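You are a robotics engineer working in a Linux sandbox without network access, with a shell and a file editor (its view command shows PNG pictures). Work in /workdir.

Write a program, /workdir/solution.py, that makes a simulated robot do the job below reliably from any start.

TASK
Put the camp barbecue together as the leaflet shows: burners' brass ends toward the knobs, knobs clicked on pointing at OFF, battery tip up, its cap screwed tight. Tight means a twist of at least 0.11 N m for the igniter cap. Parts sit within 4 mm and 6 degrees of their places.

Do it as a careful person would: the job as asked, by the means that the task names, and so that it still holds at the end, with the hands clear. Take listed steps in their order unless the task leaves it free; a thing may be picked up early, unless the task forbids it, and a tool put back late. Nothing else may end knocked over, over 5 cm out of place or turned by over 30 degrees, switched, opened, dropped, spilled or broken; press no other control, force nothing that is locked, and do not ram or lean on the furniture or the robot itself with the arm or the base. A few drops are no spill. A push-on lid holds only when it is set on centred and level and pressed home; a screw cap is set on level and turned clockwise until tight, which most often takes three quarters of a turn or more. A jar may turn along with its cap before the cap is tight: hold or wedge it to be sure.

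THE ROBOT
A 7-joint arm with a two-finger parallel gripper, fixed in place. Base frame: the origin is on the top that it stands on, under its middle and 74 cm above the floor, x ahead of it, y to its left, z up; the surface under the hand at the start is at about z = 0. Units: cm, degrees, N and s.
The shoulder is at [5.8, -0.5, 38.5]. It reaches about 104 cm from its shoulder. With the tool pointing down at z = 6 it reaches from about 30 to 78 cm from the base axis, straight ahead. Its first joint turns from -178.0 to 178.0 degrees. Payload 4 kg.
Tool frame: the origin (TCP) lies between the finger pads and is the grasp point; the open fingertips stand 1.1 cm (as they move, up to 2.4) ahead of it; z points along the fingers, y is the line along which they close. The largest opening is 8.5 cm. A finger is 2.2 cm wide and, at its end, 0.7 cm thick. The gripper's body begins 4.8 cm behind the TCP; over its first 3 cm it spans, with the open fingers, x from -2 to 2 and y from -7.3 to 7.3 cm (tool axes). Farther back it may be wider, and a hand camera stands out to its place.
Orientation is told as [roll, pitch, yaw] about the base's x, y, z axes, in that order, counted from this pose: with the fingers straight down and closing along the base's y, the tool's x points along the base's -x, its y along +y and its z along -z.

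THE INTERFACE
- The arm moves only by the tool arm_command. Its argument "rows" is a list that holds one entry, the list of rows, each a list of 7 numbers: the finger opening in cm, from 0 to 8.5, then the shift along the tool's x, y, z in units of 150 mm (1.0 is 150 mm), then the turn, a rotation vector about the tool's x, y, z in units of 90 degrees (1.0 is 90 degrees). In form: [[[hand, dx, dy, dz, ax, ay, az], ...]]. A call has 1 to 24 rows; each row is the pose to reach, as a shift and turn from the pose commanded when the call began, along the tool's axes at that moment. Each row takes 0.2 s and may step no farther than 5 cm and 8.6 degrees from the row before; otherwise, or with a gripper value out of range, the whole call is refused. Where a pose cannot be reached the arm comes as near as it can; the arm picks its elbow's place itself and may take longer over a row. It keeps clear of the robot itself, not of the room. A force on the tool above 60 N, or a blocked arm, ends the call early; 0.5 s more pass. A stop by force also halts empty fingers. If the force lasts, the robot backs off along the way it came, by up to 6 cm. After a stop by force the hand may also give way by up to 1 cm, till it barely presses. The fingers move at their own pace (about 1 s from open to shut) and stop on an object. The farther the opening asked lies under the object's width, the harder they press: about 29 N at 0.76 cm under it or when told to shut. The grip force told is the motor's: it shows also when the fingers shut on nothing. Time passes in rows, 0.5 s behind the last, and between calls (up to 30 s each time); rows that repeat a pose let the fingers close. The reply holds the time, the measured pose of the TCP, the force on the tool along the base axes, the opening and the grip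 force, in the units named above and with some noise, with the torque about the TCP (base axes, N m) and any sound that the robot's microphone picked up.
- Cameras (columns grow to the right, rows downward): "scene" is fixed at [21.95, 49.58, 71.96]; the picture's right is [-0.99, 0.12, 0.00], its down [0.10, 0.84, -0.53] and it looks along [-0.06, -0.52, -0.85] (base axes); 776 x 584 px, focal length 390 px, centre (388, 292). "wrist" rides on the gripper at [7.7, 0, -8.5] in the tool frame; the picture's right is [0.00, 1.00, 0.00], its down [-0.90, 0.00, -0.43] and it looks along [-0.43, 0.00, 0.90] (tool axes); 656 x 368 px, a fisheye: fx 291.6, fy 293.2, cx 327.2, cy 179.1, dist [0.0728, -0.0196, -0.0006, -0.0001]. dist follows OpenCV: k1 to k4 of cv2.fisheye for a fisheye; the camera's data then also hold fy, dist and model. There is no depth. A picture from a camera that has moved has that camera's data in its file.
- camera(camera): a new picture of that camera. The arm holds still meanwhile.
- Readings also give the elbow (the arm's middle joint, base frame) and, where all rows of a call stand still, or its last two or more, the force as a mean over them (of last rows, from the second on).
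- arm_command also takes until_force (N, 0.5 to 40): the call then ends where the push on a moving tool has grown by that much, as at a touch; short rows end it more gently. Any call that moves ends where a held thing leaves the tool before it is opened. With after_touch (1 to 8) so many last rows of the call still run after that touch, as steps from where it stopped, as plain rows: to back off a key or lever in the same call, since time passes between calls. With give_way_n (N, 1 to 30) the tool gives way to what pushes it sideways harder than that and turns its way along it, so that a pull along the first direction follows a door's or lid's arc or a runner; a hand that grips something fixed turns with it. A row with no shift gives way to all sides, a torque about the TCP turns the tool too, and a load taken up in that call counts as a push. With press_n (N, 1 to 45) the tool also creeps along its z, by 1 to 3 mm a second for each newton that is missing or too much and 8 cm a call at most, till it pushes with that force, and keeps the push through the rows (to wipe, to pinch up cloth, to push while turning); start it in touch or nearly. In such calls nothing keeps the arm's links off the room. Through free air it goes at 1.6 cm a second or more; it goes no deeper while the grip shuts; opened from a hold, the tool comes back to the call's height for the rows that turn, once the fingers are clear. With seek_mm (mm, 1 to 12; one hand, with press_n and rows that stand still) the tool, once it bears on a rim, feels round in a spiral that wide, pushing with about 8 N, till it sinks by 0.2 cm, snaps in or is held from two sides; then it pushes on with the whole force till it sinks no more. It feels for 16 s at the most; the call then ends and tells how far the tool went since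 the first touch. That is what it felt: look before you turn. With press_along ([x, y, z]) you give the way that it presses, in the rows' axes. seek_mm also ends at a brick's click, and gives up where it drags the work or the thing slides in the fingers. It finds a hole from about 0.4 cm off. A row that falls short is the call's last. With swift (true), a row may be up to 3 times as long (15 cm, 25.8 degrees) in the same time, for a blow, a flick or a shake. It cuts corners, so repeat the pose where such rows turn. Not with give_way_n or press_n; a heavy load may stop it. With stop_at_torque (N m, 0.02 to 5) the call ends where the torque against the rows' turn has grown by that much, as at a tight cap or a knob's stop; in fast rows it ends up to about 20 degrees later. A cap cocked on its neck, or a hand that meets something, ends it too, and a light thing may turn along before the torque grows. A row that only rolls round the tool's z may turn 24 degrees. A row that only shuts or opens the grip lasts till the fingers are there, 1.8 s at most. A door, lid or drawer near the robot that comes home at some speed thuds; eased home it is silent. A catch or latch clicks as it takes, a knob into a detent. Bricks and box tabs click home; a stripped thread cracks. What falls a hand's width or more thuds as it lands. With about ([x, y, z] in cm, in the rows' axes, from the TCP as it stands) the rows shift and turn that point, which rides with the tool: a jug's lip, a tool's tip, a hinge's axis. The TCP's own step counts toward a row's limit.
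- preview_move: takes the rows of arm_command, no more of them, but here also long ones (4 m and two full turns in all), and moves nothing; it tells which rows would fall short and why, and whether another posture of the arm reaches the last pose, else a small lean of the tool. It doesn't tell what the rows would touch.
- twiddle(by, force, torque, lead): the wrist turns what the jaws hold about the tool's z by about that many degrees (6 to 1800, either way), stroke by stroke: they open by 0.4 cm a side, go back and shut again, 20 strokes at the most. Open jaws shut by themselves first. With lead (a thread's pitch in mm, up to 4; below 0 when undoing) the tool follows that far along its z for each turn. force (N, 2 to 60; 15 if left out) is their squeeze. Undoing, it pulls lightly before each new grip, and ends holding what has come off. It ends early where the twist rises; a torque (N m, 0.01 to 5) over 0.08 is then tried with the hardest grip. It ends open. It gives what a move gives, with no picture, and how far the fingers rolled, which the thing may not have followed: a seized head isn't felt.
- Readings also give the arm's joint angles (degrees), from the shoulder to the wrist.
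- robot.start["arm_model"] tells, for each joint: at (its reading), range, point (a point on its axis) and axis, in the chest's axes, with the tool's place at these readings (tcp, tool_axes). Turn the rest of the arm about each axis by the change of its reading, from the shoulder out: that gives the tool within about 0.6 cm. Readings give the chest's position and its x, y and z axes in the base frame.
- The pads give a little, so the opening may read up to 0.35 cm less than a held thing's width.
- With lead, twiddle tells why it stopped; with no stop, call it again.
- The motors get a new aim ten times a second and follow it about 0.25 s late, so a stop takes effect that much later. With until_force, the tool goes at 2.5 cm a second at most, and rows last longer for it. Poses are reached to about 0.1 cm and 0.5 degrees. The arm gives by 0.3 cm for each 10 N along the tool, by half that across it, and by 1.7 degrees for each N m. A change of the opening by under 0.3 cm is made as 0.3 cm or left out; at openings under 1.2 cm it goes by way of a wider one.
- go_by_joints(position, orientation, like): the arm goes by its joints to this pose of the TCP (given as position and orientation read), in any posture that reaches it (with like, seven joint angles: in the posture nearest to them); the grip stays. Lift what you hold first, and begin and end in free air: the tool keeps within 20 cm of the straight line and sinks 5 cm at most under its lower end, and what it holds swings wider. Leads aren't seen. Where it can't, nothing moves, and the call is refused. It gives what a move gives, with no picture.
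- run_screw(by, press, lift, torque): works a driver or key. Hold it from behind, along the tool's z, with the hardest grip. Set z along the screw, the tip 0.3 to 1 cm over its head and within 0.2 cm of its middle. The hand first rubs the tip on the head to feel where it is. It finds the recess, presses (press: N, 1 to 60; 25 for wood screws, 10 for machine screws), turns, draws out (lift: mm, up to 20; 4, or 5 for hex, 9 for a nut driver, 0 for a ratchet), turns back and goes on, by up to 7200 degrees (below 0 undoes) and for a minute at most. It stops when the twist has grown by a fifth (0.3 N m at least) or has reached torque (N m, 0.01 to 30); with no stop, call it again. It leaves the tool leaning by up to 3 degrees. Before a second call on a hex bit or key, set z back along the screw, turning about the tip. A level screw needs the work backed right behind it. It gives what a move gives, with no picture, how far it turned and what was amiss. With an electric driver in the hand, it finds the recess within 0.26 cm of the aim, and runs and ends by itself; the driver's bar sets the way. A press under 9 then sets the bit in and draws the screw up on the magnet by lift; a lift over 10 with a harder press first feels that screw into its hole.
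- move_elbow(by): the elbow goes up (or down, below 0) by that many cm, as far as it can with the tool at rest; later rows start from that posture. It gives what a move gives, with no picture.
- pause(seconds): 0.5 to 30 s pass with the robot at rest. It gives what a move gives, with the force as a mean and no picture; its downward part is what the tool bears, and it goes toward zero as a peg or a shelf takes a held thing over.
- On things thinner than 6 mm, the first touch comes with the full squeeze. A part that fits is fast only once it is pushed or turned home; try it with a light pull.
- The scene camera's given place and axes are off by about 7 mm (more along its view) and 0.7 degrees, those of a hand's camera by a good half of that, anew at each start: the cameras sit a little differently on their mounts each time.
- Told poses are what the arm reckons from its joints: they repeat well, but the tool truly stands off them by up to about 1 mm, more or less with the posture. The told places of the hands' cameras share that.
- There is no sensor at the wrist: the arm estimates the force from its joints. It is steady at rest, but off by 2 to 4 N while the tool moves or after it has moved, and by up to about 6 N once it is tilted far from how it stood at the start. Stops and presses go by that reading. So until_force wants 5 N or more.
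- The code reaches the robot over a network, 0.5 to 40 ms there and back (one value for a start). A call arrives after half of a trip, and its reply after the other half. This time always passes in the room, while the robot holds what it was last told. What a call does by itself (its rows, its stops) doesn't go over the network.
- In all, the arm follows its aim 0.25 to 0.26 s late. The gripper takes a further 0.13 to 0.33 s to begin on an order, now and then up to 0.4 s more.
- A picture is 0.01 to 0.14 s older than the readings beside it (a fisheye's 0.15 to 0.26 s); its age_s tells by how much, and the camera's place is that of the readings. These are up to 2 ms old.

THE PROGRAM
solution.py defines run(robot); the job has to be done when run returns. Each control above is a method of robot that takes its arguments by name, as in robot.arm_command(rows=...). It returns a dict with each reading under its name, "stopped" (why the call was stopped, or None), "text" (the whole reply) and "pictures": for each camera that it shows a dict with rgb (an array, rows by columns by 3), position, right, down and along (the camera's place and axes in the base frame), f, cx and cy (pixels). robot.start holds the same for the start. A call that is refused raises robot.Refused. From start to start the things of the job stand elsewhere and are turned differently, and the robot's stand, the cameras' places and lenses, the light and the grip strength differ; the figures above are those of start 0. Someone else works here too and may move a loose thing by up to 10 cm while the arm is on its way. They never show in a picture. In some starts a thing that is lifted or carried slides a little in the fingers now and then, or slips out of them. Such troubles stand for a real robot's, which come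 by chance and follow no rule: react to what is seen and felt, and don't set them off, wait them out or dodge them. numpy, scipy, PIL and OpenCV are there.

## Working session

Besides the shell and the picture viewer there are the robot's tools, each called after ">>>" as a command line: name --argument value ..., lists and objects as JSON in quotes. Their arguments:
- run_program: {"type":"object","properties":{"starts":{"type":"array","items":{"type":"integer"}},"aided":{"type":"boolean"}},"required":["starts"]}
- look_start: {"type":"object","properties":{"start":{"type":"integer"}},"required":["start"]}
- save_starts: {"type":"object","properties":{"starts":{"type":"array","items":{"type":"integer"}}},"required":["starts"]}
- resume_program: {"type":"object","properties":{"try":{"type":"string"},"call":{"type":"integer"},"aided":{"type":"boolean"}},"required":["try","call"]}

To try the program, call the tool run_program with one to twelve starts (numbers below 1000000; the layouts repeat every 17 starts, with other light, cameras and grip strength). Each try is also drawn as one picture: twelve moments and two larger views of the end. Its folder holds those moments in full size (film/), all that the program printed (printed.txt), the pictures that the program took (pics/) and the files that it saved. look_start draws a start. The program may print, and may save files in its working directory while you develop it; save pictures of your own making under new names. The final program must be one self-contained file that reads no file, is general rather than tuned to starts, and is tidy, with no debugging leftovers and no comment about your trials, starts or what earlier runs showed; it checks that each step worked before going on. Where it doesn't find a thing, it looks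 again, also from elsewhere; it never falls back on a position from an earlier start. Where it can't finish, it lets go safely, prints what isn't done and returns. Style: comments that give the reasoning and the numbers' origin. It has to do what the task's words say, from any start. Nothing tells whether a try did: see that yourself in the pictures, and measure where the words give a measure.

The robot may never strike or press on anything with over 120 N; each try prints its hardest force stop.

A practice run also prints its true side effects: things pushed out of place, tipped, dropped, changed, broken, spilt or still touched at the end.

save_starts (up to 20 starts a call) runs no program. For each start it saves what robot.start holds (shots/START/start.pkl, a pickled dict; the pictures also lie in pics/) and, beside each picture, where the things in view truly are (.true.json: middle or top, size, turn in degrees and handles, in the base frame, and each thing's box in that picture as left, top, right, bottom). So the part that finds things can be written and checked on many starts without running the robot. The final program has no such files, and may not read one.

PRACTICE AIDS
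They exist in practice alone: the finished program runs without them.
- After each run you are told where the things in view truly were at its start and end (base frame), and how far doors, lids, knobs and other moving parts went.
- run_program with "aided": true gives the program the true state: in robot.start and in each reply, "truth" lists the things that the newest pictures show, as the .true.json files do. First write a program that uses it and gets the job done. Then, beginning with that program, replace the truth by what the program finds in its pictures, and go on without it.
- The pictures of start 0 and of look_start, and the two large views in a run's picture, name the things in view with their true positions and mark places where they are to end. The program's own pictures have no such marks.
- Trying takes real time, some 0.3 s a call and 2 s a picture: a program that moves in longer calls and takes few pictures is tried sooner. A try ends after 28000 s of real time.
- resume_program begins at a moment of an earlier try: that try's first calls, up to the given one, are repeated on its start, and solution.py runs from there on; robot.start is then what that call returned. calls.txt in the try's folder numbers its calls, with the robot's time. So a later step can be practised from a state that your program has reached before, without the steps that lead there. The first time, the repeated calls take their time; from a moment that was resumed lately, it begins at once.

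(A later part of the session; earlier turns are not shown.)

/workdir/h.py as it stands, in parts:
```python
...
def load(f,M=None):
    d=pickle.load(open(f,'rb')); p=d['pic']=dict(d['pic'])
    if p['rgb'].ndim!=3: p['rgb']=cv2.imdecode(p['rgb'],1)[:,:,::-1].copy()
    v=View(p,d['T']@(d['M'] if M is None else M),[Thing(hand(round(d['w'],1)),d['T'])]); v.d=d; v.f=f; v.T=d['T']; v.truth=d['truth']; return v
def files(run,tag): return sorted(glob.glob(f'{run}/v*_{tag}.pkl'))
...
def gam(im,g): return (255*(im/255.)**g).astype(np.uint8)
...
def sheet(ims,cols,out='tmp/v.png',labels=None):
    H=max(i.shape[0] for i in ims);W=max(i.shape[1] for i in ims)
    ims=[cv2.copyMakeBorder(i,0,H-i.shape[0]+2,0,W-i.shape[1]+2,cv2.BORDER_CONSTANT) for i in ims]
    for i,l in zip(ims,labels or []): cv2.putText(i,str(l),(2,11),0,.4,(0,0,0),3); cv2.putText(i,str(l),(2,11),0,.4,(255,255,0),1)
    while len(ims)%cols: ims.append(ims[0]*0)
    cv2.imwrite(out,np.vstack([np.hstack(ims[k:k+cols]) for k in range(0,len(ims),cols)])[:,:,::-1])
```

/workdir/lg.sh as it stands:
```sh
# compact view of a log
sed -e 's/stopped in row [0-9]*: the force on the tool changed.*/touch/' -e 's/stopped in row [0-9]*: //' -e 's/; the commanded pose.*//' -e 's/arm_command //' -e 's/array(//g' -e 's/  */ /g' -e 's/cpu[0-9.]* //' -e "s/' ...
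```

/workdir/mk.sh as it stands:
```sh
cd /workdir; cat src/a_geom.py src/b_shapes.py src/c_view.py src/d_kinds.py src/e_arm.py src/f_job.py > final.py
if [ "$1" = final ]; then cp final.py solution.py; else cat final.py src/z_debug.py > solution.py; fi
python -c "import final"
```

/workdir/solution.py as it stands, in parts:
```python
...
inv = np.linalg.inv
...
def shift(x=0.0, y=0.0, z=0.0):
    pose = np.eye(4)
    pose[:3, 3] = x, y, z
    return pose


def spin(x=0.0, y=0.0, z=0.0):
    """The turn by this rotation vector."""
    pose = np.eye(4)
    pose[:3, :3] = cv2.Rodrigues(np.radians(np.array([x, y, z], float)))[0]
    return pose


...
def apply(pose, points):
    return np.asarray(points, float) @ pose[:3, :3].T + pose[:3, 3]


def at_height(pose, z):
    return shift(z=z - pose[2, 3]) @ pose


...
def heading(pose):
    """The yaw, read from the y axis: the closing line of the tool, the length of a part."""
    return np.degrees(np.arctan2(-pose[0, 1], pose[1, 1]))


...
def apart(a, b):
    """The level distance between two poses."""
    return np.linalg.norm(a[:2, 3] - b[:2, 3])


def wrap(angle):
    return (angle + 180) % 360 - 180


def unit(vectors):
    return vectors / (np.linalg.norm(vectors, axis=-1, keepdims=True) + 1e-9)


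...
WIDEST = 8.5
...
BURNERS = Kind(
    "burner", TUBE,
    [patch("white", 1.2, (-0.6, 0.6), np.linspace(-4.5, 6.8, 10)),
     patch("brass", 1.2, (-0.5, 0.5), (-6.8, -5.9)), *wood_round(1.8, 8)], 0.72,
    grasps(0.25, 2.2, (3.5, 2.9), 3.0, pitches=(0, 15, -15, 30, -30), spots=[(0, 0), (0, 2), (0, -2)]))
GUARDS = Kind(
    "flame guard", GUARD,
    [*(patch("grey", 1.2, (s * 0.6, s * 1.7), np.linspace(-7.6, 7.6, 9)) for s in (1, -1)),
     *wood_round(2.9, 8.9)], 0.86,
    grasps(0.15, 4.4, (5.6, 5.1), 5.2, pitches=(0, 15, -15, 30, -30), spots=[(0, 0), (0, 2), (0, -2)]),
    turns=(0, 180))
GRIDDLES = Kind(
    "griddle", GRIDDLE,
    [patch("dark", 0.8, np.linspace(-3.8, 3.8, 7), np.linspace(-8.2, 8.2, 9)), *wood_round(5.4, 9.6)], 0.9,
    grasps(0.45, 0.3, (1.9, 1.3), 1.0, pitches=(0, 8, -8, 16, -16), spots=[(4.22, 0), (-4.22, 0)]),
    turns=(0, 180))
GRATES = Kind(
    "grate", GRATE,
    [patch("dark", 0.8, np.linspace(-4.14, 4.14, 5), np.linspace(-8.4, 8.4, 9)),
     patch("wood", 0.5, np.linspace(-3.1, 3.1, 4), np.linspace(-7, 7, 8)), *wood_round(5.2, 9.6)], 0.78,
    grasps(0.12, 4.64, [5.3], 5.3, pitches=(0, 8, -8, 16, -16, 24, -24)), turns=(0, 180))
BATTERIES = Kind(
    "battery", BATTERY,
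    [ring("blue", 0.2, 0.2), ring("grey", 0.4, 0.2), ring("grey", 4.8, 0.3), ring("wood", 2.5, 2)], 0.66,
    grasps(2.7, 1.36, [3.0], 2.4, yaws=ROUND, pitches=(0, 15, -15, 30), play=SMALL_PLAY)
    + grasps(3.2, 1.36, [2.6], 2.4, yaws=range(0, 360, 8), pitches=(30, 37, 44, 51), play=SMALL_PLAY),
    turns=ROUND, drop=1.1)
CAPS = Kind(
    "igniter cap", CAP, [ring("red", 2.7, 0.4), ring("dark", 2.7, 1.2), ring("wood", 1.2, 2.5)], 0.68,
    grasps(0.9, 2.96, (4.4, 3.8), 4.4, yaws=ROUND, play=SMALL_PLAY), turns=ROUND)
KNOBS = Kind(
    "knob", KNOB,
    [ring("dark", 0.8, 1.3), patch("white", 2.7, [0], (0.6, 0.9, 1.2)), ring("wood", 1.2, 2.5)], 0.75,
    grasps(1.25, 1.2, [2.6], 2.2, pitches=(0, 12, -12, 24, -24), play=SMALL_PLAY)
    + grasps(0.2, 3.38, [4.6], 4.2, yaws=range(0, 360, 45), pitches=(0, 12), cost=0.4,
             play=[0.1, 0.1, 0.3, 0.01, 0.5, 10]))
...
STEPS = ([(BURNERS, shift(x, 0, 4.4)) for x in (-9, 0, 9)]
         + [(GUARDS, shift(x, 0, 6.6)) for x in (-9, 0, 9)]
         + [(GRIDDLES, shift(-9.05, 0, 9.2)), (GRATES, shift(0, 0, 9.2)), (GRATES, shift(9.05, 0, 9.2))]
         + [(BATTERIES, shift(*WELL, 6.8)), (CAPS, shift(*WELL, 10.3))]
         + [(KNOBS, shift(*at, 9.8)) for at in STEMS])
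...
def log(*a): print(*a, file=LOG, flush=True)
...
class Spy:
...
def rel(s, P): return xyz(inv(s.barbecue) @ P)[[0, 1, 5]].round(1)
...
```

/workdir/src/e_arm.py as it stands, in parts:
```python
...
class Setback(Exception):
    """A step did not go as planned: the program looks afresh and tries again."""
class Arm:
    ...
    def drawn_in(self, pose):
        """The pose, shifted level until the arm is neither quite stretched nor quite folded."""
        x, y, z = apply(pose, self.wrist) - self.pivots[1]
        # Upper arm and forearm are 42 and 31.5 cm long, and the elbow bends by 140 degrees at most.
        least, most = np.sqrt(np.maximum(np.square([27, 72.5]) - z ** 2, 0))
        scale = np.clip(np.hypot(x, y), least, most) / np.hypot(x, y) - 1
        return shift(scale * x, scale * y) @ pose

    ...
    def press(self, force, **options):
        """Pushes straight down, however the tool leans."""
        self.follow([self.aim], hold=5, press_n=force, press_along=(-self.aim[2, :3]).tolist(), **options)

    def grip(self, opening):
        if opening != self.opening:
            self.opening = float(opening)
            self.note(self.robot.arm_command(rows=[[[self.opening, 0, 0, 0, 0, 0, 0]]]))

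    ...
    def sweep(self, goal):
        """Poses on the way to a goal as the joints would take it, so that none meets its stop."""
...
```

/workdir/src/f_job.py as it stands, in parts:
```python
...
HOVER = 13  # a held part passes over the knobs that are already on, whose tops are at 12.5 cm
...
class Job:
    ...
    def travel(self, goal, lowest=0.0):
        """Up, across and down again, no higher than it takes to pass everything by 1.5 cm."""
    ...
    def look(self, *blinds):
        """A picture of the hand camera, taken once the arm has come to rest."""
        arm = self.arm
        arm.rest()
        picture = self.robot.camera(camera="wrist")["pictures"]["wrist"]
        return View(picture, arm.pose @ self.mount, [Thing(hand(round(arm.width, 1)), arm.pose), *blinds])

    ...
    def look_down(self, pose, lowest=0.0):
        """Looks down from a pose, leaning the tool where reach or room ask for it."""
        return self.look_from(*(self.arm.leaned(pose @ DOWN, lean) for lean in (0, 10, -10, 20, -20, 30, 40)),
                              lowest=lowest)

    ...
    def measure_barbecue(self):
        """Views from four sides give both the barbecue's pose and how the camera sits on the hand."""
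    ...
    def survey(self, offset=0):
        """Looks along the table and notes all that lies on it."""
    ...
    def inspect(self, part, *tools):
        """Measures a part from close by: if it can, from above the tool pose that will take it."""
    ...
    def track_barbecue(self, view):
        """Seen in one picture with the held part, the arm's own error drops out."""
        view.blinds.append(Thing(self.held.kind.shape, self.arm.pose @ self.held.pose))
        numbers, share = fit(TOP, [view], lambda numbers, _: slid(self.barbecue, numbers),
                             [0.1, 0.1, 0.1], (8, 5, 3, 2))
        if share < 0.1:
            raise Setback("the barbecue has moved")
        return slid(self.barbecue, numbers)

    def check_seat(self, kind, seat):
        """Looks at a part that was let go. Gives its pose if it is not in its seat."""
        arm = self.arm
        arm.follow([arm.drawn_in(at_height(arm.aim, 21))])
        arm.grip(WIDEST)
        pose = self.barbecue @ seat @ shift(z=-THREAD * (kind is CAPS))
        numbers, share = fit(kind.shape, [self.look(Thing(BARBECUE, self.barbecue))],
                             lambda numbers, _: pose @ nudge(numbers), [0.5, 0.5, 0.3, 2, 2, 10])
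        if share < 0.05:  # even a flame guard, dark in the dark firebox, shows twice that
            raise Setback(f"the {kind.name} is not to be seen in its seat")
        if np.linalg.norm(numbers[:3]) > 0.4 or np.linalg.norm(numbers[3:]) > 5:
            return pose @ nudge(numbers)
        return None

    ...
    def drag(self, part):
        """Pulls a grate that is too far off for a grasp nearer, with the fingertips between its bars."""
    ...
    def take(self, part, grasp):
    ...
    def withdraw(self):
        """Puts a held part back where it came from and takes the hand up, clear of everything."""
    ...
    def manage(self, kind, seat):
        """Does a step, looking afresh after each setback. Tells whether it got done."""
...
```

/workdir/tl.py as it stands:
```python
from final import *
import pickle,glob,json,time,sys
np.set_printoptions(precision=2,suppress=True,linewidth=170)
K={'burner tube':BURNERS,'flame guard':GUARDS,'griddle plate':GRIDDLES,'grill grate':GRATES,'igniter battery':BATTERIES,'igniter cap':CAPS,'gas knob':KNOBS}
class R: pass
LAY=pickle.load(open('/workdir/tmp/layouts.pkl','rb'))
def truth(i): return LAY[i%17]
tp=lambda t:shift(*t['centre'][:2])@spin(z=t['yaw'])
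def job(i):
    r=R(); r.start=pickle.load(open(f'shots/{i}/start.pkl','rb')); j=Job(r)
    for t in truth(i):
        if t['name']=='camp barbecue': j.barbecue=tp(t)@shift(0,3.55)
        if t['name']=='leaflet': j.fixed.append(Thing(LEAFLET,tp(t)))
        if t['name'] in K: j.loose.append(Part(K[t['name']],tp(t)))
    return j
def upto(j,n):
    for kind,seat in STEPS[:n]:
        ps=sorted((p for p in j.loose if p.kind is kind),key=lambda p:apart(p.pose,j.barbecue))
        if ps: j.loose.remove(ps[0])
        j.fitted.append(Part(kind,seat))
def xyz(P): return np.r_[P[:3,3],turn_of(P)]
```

View /workdir/tmp/v.png

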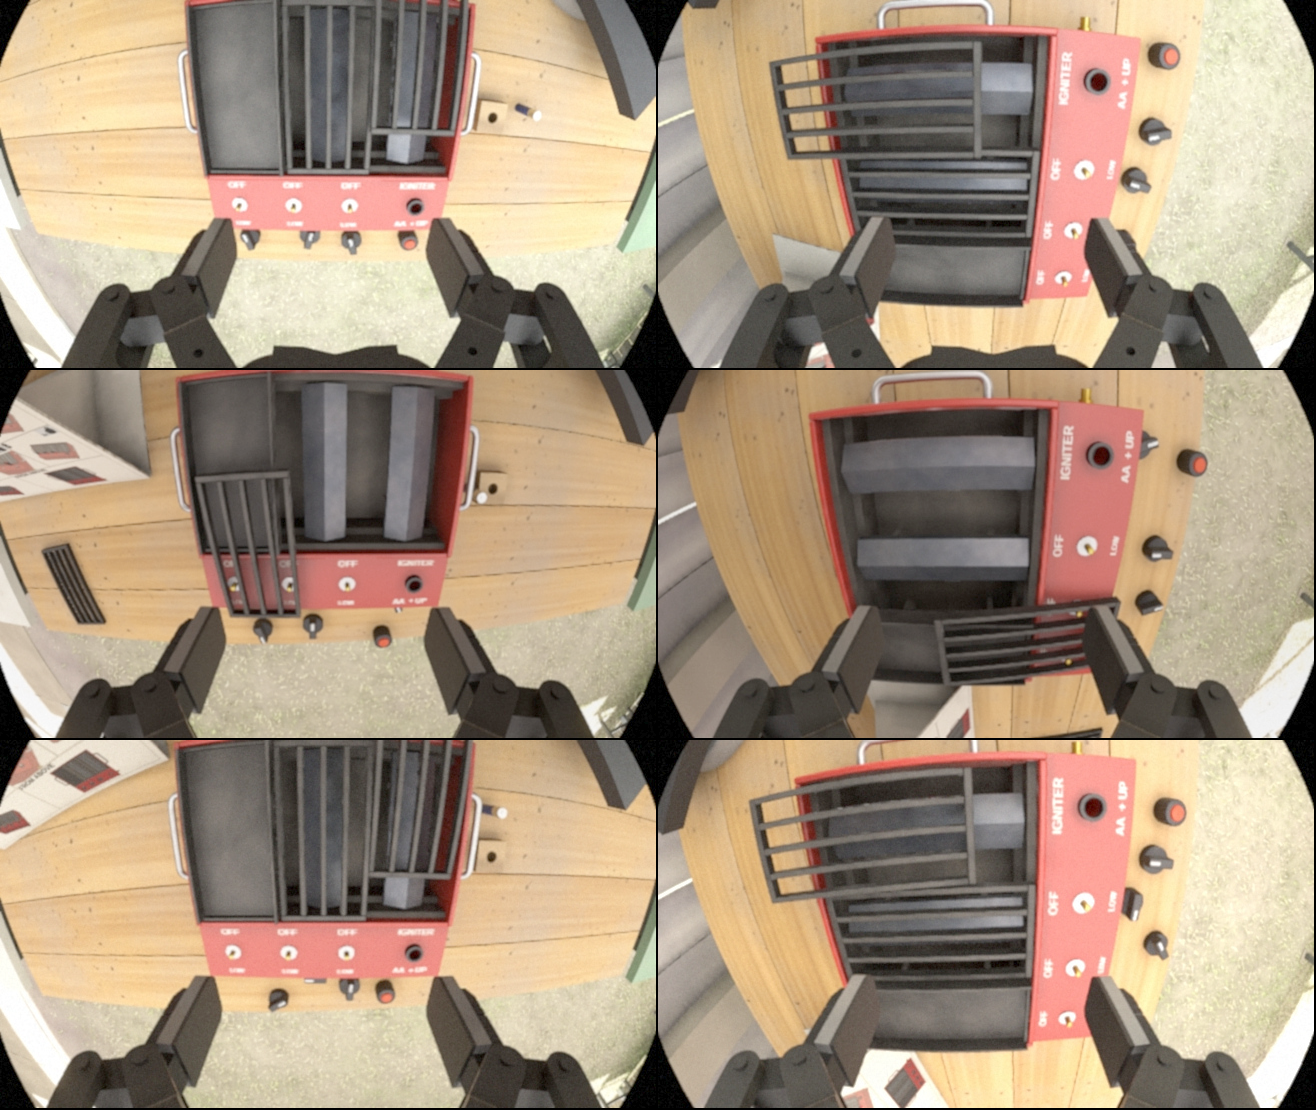

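```bash
cd /workdir; sh lg.sh runs/031_start121 150 | sed -n '26,61p' | grep -v "fit measure_held"; echo ---120; sh lg.sh runs/031_start120 150 | grep -B12 -m1 "out of reach" | grep -v "fit "; echo ---123;  sh lg.sh runs/031_start123 150 | grep -B3 -A6 -E "has moved|did not close" | grep -v "fit measure_b" | sed -e 's/TRUTH.*//'
```

```text
 fit track_barbecue [-0.02 -0.01 -0.01] 0.43
 83 {uf: 6} [51.65, -13.51, 7.71] 2.2 touch
 84 {uf: 6} [51.62, -13.5, 7.72] 2.2 touch
 descend #84 t121 0.65 [0.5, -2.7, -0.8]
 truth v17 burner tube [-2.56 -0.54 2.1 ] tilt 32
 fit track_barbecue [-0.03 -0.02 -0. ] 0.47
 94 {uf: 6} [51.97, -13.28, 7.67] 2.2 touch
 95 {uf: 6} [51.96, -13.28, 7.63] 2.2 touch
 descend #95 t136 0.67 [0.7, -1.3, 0.3]
 truth v18 burner tube [-2.5 -0.54 2.15] tilt 30
 fit track_barbecue [-0.01 -0. -0.01] 0.46
 104 {uf: 6} [51.78, -13.13, 7.65] 2.2 touch
 105 {uf: 6} [51.78, -13.14, 7.61] 2.2 touch
 descend #105 t150 0.91 [1.2, -3.9, 0.4]
 truth v19 burner tube [-2.47 -0.48 2.27] tilt 29
 fit track_barbecue [-0.01 -0.02 -0.01] 0.46
 115 {uf: 6} [52.07, -13.45, 7.72] 2.2 touch
 116 {uf: 6} [52.07, -13.45, 7.71] 2.2 touch
 descend #116 t164 1.31 [0.5, -3.6, 0.5]
 truth v20 burner tube [-2.48 -0.48 2.43] tilt 29
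 fit track_barbecue [-0.01 -0.02 -0. ] 0.46
 125 {uf: 6} [51.54, -13.65, 7.66] 2.2 touch
 126 {uf: 6} [51.57, -13.65, 7.66] 2.2 touch
 descend #126 t177 1.39 [-0.2, -3.4, -0.1]
 truth v21 burner tube [-2.53 -0.5 2.71] tilt 32
 fit track_barbecue [-0. -0. 0.01] 0.46
 135 {uf: 7} [51.97, -13.23, 7.95] 2.2 touch
 136 {uf: 6} [51.99, -13.22, 7.96] 2.2 touch
 descend #136 t190 1.64 [-1.4, -3.8, -1.3]
!! SETBACK install 137 the burner does not go into its seat [ 52.17 -13.15 14.91] 2.2
---120
 671 {uf: 7} [46.2, -6.3, 13.57] 4.75 touch
 672 {uf: 7} [46.29, -6.33, 13.66] 4.75 touch
 descend #672 t962 2.37 [-0.3, -0.9, -1.8]
 truth v109 grill grate [-0.06 0.01 0.88] tilt 10
 681 {uf: 7} [46.99, -5.85, 13.62] 4.75 touch
 682 {uf: 7} [47.0, -5.8, 13.68] 4.75 touch
 descend #682 t971 2.41 [-0.3, 1.1, -1.3]
!! SETBACK install 683 the grate does not go into its seat [47. -5.84 15.07] 4.75
!! SETBACK withdraw 685 a place is out of reach [46.99 -5.84 18.6 ] 4.75
---123
 truth v53 grill grate [-0.04 -0. 0.05] tilt 0
 fit measure_held [-0. -0. -0. -0.09 0.02 -0.01] 0.41
 fit track_barbecue [ 0. -0.07 0.01] 0.09
!! SETBACK install 348 the barbecue has moved [34.68 2.3 15.57] 4.65
 354 {uf: 6} [71.58, -19.35, 2.49] 4.65 touch
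 descend #354 t527 -0.03 [2.9, 1.7, -2.1]
 withdraw #357 t531 cpu0.3
 measure_barbecue #372 t557 [ 44.61 -0.65 0. 0. 0. 135.25] [ 0.03 -0.38 -0.26 -0.4 0.27 0.08]
 
--
 inspect #653 t1041 knob [ -3.7 -23. 105.7] TRUE
 plan #653 t1041 ('knob', [ -3.7, -23. , 105.7]), 'w1.2 at[0. 0.6] yaw90 tilt24', [ -4. , -13. , 9.8, 0. , 0. , 0. ]))
 descend #660 t1054 0.07 [2.1, -3.0, 4.1]
!! SETBACK take 661 the fingers did not close on the knob [64.04 12.67 4. ] 0.0
 withdraw #665 t1061 cpu0.0
 measure_barbecue #684 t1096 [ 44.55 -0.62 0. 0. 0. 134.69] [ 0.21 -0.36 -0.25 -0.5 -0.08 0.59]
 
 survey #702 t1117 knob4[ 70.6 -26. -178.9] knob3[ -8.2 -19.1 54.2] [-40.8 19. -4. ]
 plan #702 t1117 None
```

```bash
cd /workdir; sh lg.sh runs/031_start121 150 | sed -n '6,26p'; sh lg.sh runs/031_start123 150 | awk '/#6[0-9][0-9]/{f=1} f' | head -22 | grep -E "survey|inspect|plan|SETB"; cat > tmp/q.py <<'E'
import sys; sys.path.insert(0,'.')
from h import *
ims=[gam(load(f).picture['rgb'],0.7) for f in ['runs/031_start121/v016_lower.pkl','runs/031_start121/v017_lower.pkl','runs/031_start123/v053_lower.pkl']]
fs=files('runs/031_start123','inspect')
for f in fs:
    v=load(f); print(f,v.d['step'],end=';')
k=[f for f in fs if load(f).d['step']==12]
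ims+=[load(f).picture['rgb'] for f in k[:3]]
sheet(ims,2)
E
python tmp/q.py | tr ';' '\n' | tail -32 | head -12 | tr '\n' ' '
```

```text
 inspect #40 t61 burner [ 21.8 -15.8 5.3] TRUE
 plan #40 t61 ('burner', [ 21.8, -15.8, 5.3]), 'w2.2 at[0. 0.] yaw90 tilt0', [-9. , 0. , 4.5, 0. , 6. , 0. ]))
 46 {uf: 7} [42.44, 19.75, 3.46] 3.5 touch
 descend #47 t71 -0.01 [0.9, -3.4, -0.4]
 truth v13 burner tube [-3.12 -0.1 0.05] tilt 0
 fit measure_held [ 0. 0. 0.02 -0.01 0.02 0.02] 0.03
 take #52 t76 2.2 21.7
 truth v14 burner tube [-3.05 -0.15 0.11] tilt 6
 fit measure_held [ 0.04 -0. -0.07 0.05 -0.48 0.06] 0.08
 fit track_barbecue [-0.01 0.01 0.01] 0.47
 62 {uf: 6} [51.71, -13.42, 7.72] 2.2 touch
 63 {uf: 6} [51.74, -13.41, 7.71] 2.2 touch
 descend #63 t93 0.6 [0.2, -1.7, 2.6]
 truth v15 burner tube [-2.58 -0.52 2.01] tilt 31
 fit measure_held [-0.04 -0. -0.01 0.01 -0.02 0. ] 0.01
 fit track_barbecue [-0.02 -0.02 -0.01] 0.45
 73 {uf: 6} [51.79, -13.42, 7.68] 2.2 touch
 74 {uf: 6} [51.78, -13.41, 7.68] 2.2 touch
 descend #74 t107 0.58 [1.4, -2.7, 0.2]
 truth v16 burner tube [-2.48 -0.54 2. ] tilt 31
 fit measure_held [-0. -0. -0.03 -0. -0.04 0. ] 0.01
 survey #644 t1016 knob3[ -3.6 -23. -26.3] knob3[ 70.8 -24.8 -83.9] [-40.8 19. -4. ]
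 plan #644 t1016 None
 inspect #653 t1041 knob [ -3.7 -23. 105.7] TRUE
 plan #653 t1041 ('knob', [ -3.7, -23. , 105.7]), 'w1.2 at[0. 0.6] yaw90 tilt24', [ -4. , -13. , 9.8, 0. , 0. , 0. ]))
!! SETBACK take 661 the fingers did not close on the knob [64.04 12.67 4. ] 0.0
 survey #702 t1117 knob4[ 70.6 -26. -178.9] knob3[ -8.2 -19.1 54.2] [-40.8 19. -4. ]
 plan #702 t1117 None
 inspect #711 t1142 knob [ -8.2 -18.9 107.8] 4 TRUE
 plan #711 t1142 None
!! SETBACK rearrange 711 there is no room for the fingers at the knob [53.97 5.51 15.52] 8.53
runs/031_start123/v065_inspect.pkl 8 runs/031_start123/v069_inspect.pkl 9 runs/031_start123/v073_inspect.pkl 10 runs/031_start123/v077_inspect.pkl 11 runs/031_start123/v081_inspect.pkl 12 runs/031_start123/v093_inspect.pkl 12 runs/031_start123/v094_inspect.pkl 12 runs/031_start123/v095_inspect.pkl 12 runs/031_start123/v109_inspect.pkl 12 runs/031_start123/v110_inspect.pkl 12 runs/031_start123/v111_inspect.pkl 12 runs/031_start123/v122_inspect.pkl 12 
```

View /workdir/tmp/v.png

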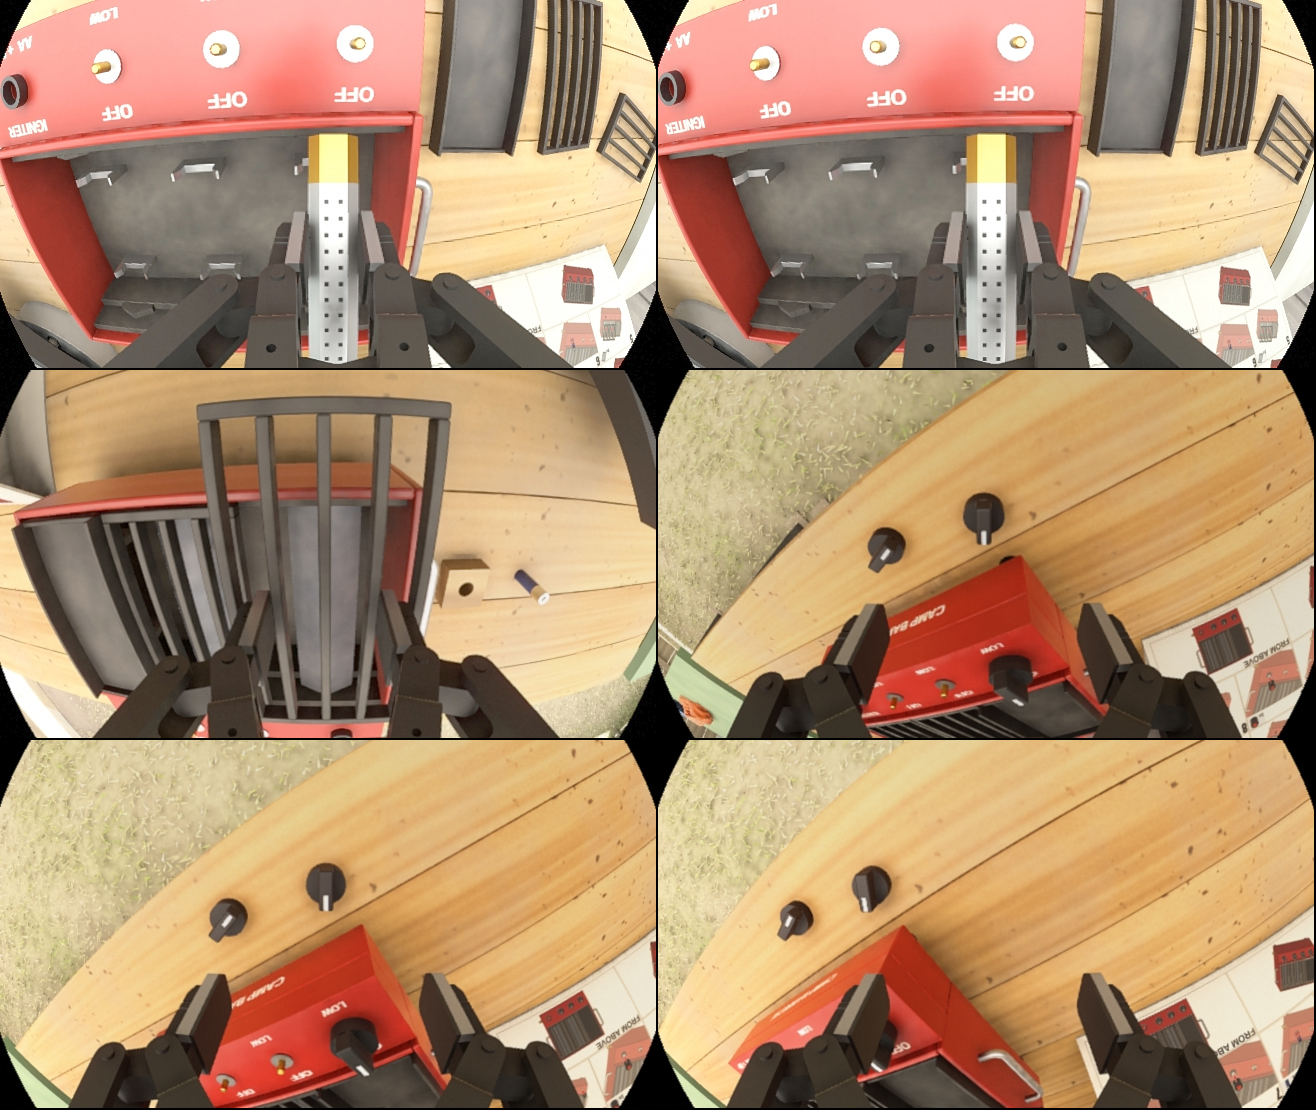

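```bash
cd /workdir; cp -r src old/src_0730; python - <<'E'
import re
p='src/e_arm.py'; s=open(p).read()
s=s.replace("""press_along=(-self.aim[2, :3]).tolist(), **options)
""","""press_along=(-self.aim[2, :3]).tolist(), **options)
        self.aim = shift(z=-0.05 * force) @ self.pose  # the push comes from aiming deeper than it gets
""")
open(p,'w').write(s)
p='src/f_job.py'; s=open(p).read()
s=s.replace("if share < 0.1:\n            raise Setback(\"the barbecue has moved\")","if share < 0.05:\n            raise Setback(\"the barbecue has moved\")")
open(p,'w').write(s)
E
cat > src/x_collect.py <<'E'

# ---- practice only: drop parts on purpose and keep pictures of where they land ----
def run(robot):
    robot = Spy(robot); job = Job(robot); arm = job.arm
    rng = np.random.default_rng(int(robot.start['pictures']['wrist']['rgb'].sum()))
    job.measure_barbecue(); job.survey(); job.astray = False
    n0 = int(rng.choice([0, 1, 2, 3, 3, 4, 5, 6, 6, 7, 7, 8]))
    for kind, seat in STEPS[:n0]:
        if not job.manage(kind, seat): return
    group = [i for i in range(n0, 9) if i // 3 == n0 // 3][:2]
    others = [i for i in range(n0, 14) if i not in group and i not in (7, 8)]
    todo = [(i, True) for i in group] + [(int(i), i > 8 and rng.random() < 0.5) for i in sorted(rng.permutation(others)[:4])]
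    drops = []
    for i, over in todo:
        kind, seat = STEPS[i]
        try:
            for _ in range(2):
                parts = sorted((p for p in job.loose if p.kind is kind), key=lambda p: apart(p.pose, job.barbecue))
                plan = job.plan(parts, kind.grasps, functools.partial(job.seating, seat))
                if plan or kind is not GRATES or not parts: break
                job.drag(parts[0]); job.survey()
            if not plan: continue
            job.inspect(plan[0], plan[0].pose @ plan[1].pose)
            part, grasp, place = job.plan([plan[0]], kind.grasps, functools.partial(job.seating, seat))
            job.take(part, grasp)
            hover = at_height(job.barbecue @ place, HOVER) @ inv(job.held.pose)
            if kind.long: hover = shift(*5 * unit(hover[:3, 0] * [1, 1, 0])) @ hover
            way = [at_height(p, hover[2, 3] + 0.5) for p in [arm.aim, *arm.sweep(hover), hover]]
            on = [abs(x) < 16 and -19 < y < 12 for x, y, _ in (apply(inv(job.barbecue), p[:3, 3]) for p in way)]
            ks = [k for k in range(len(way)) if on[k] == over] or [0]
            job.travel(arm.drawn_in(way[rng.choice(ks)]))
            slip = arm.pose @ job.held.pose
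            arm.grip(min(grasp.width + 3, WIDEST)); job.held = None
            job.withdraw(); job.look()
            names = dict(zip([BURNERS, GUARDS, GRIDDLES, GRATES, BATTERIES, CAPS, KNOBS], ['burner tube', 'flame guard', 'griddle plate', 'grill grate', 'igniter battery', 'igniter cap', 'gas knob']))
            known = [p.pose for p in job.loose if p.kind is kind] + [job.barbecue @ p.pose for p in job.fitted if p.kind is kind] + [shift(*d) for d in drops]
            def mine(): return min((t for t in robot.truth if t['name'] == names[kind] and all(apart(shift(*t['centre']), k) > 0.7 or abs(t['centre'][2] - k[2, 3]) > 1.6 for k in known)), key=lambda t: apart(shift(*t['centre']), slip), default=None)
            t = mine(); centre = np.array(t['centre'] if t else slip[:3, 3] * [1, 1, 0])
            P = shift(*centre + rng.normal(0, 1.5, 3) * [1, 1, 0]); k0 = job.k
            for yaw in (0, 90, 180, -90):
                job.look_down(at_height(P, max(centre[2], 1) + 15) @ spin(z=heading(job.barbecue) + yaw + 20) @ shift(y=6))
                t = mine() or t
            if t: drops.append(t['centre'])
            pickle.dump(dict(kind=kind.name, slip=slip, P=P, truth=t, views=list(range(k0 + 1, job.k + 1)), B=job.barbecue, fitted=len(job.fitted), loose=[(p.kind.name, p.pose) for p in job.loose], fixed=[f.pose for f in job.fixed[1:]]), open(f'drop{i:02d}.pkl', 'wb'))
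            log('DROP', i, kind.name, rel(job, slip), t and (apply(inv(job.barbecue), t['centre']).round(1), round(wrap(t['yaw'] - heading(job.barbecue))), t['tilt']))
        except (Setback, TypeError) as e:
            log('FAILED', i, repr(e))
            try: job.withdraw()
            except Setback: return
    job.measure_barbecue(); job.survey()
E
sh mk.sh; cat src/x_collect.py >> solution.py; grep -h "track_barb" runs/02[68]*/log.txt runs/03*/log.txt | awk '{print $NF}' | sort -n | head -12 | tr '\n' ' '
```

```text
0.09 0.14 0.15 0.16 0.16 0.16 0.16 0.17 0.17 0.18 0.18 0.18 
```

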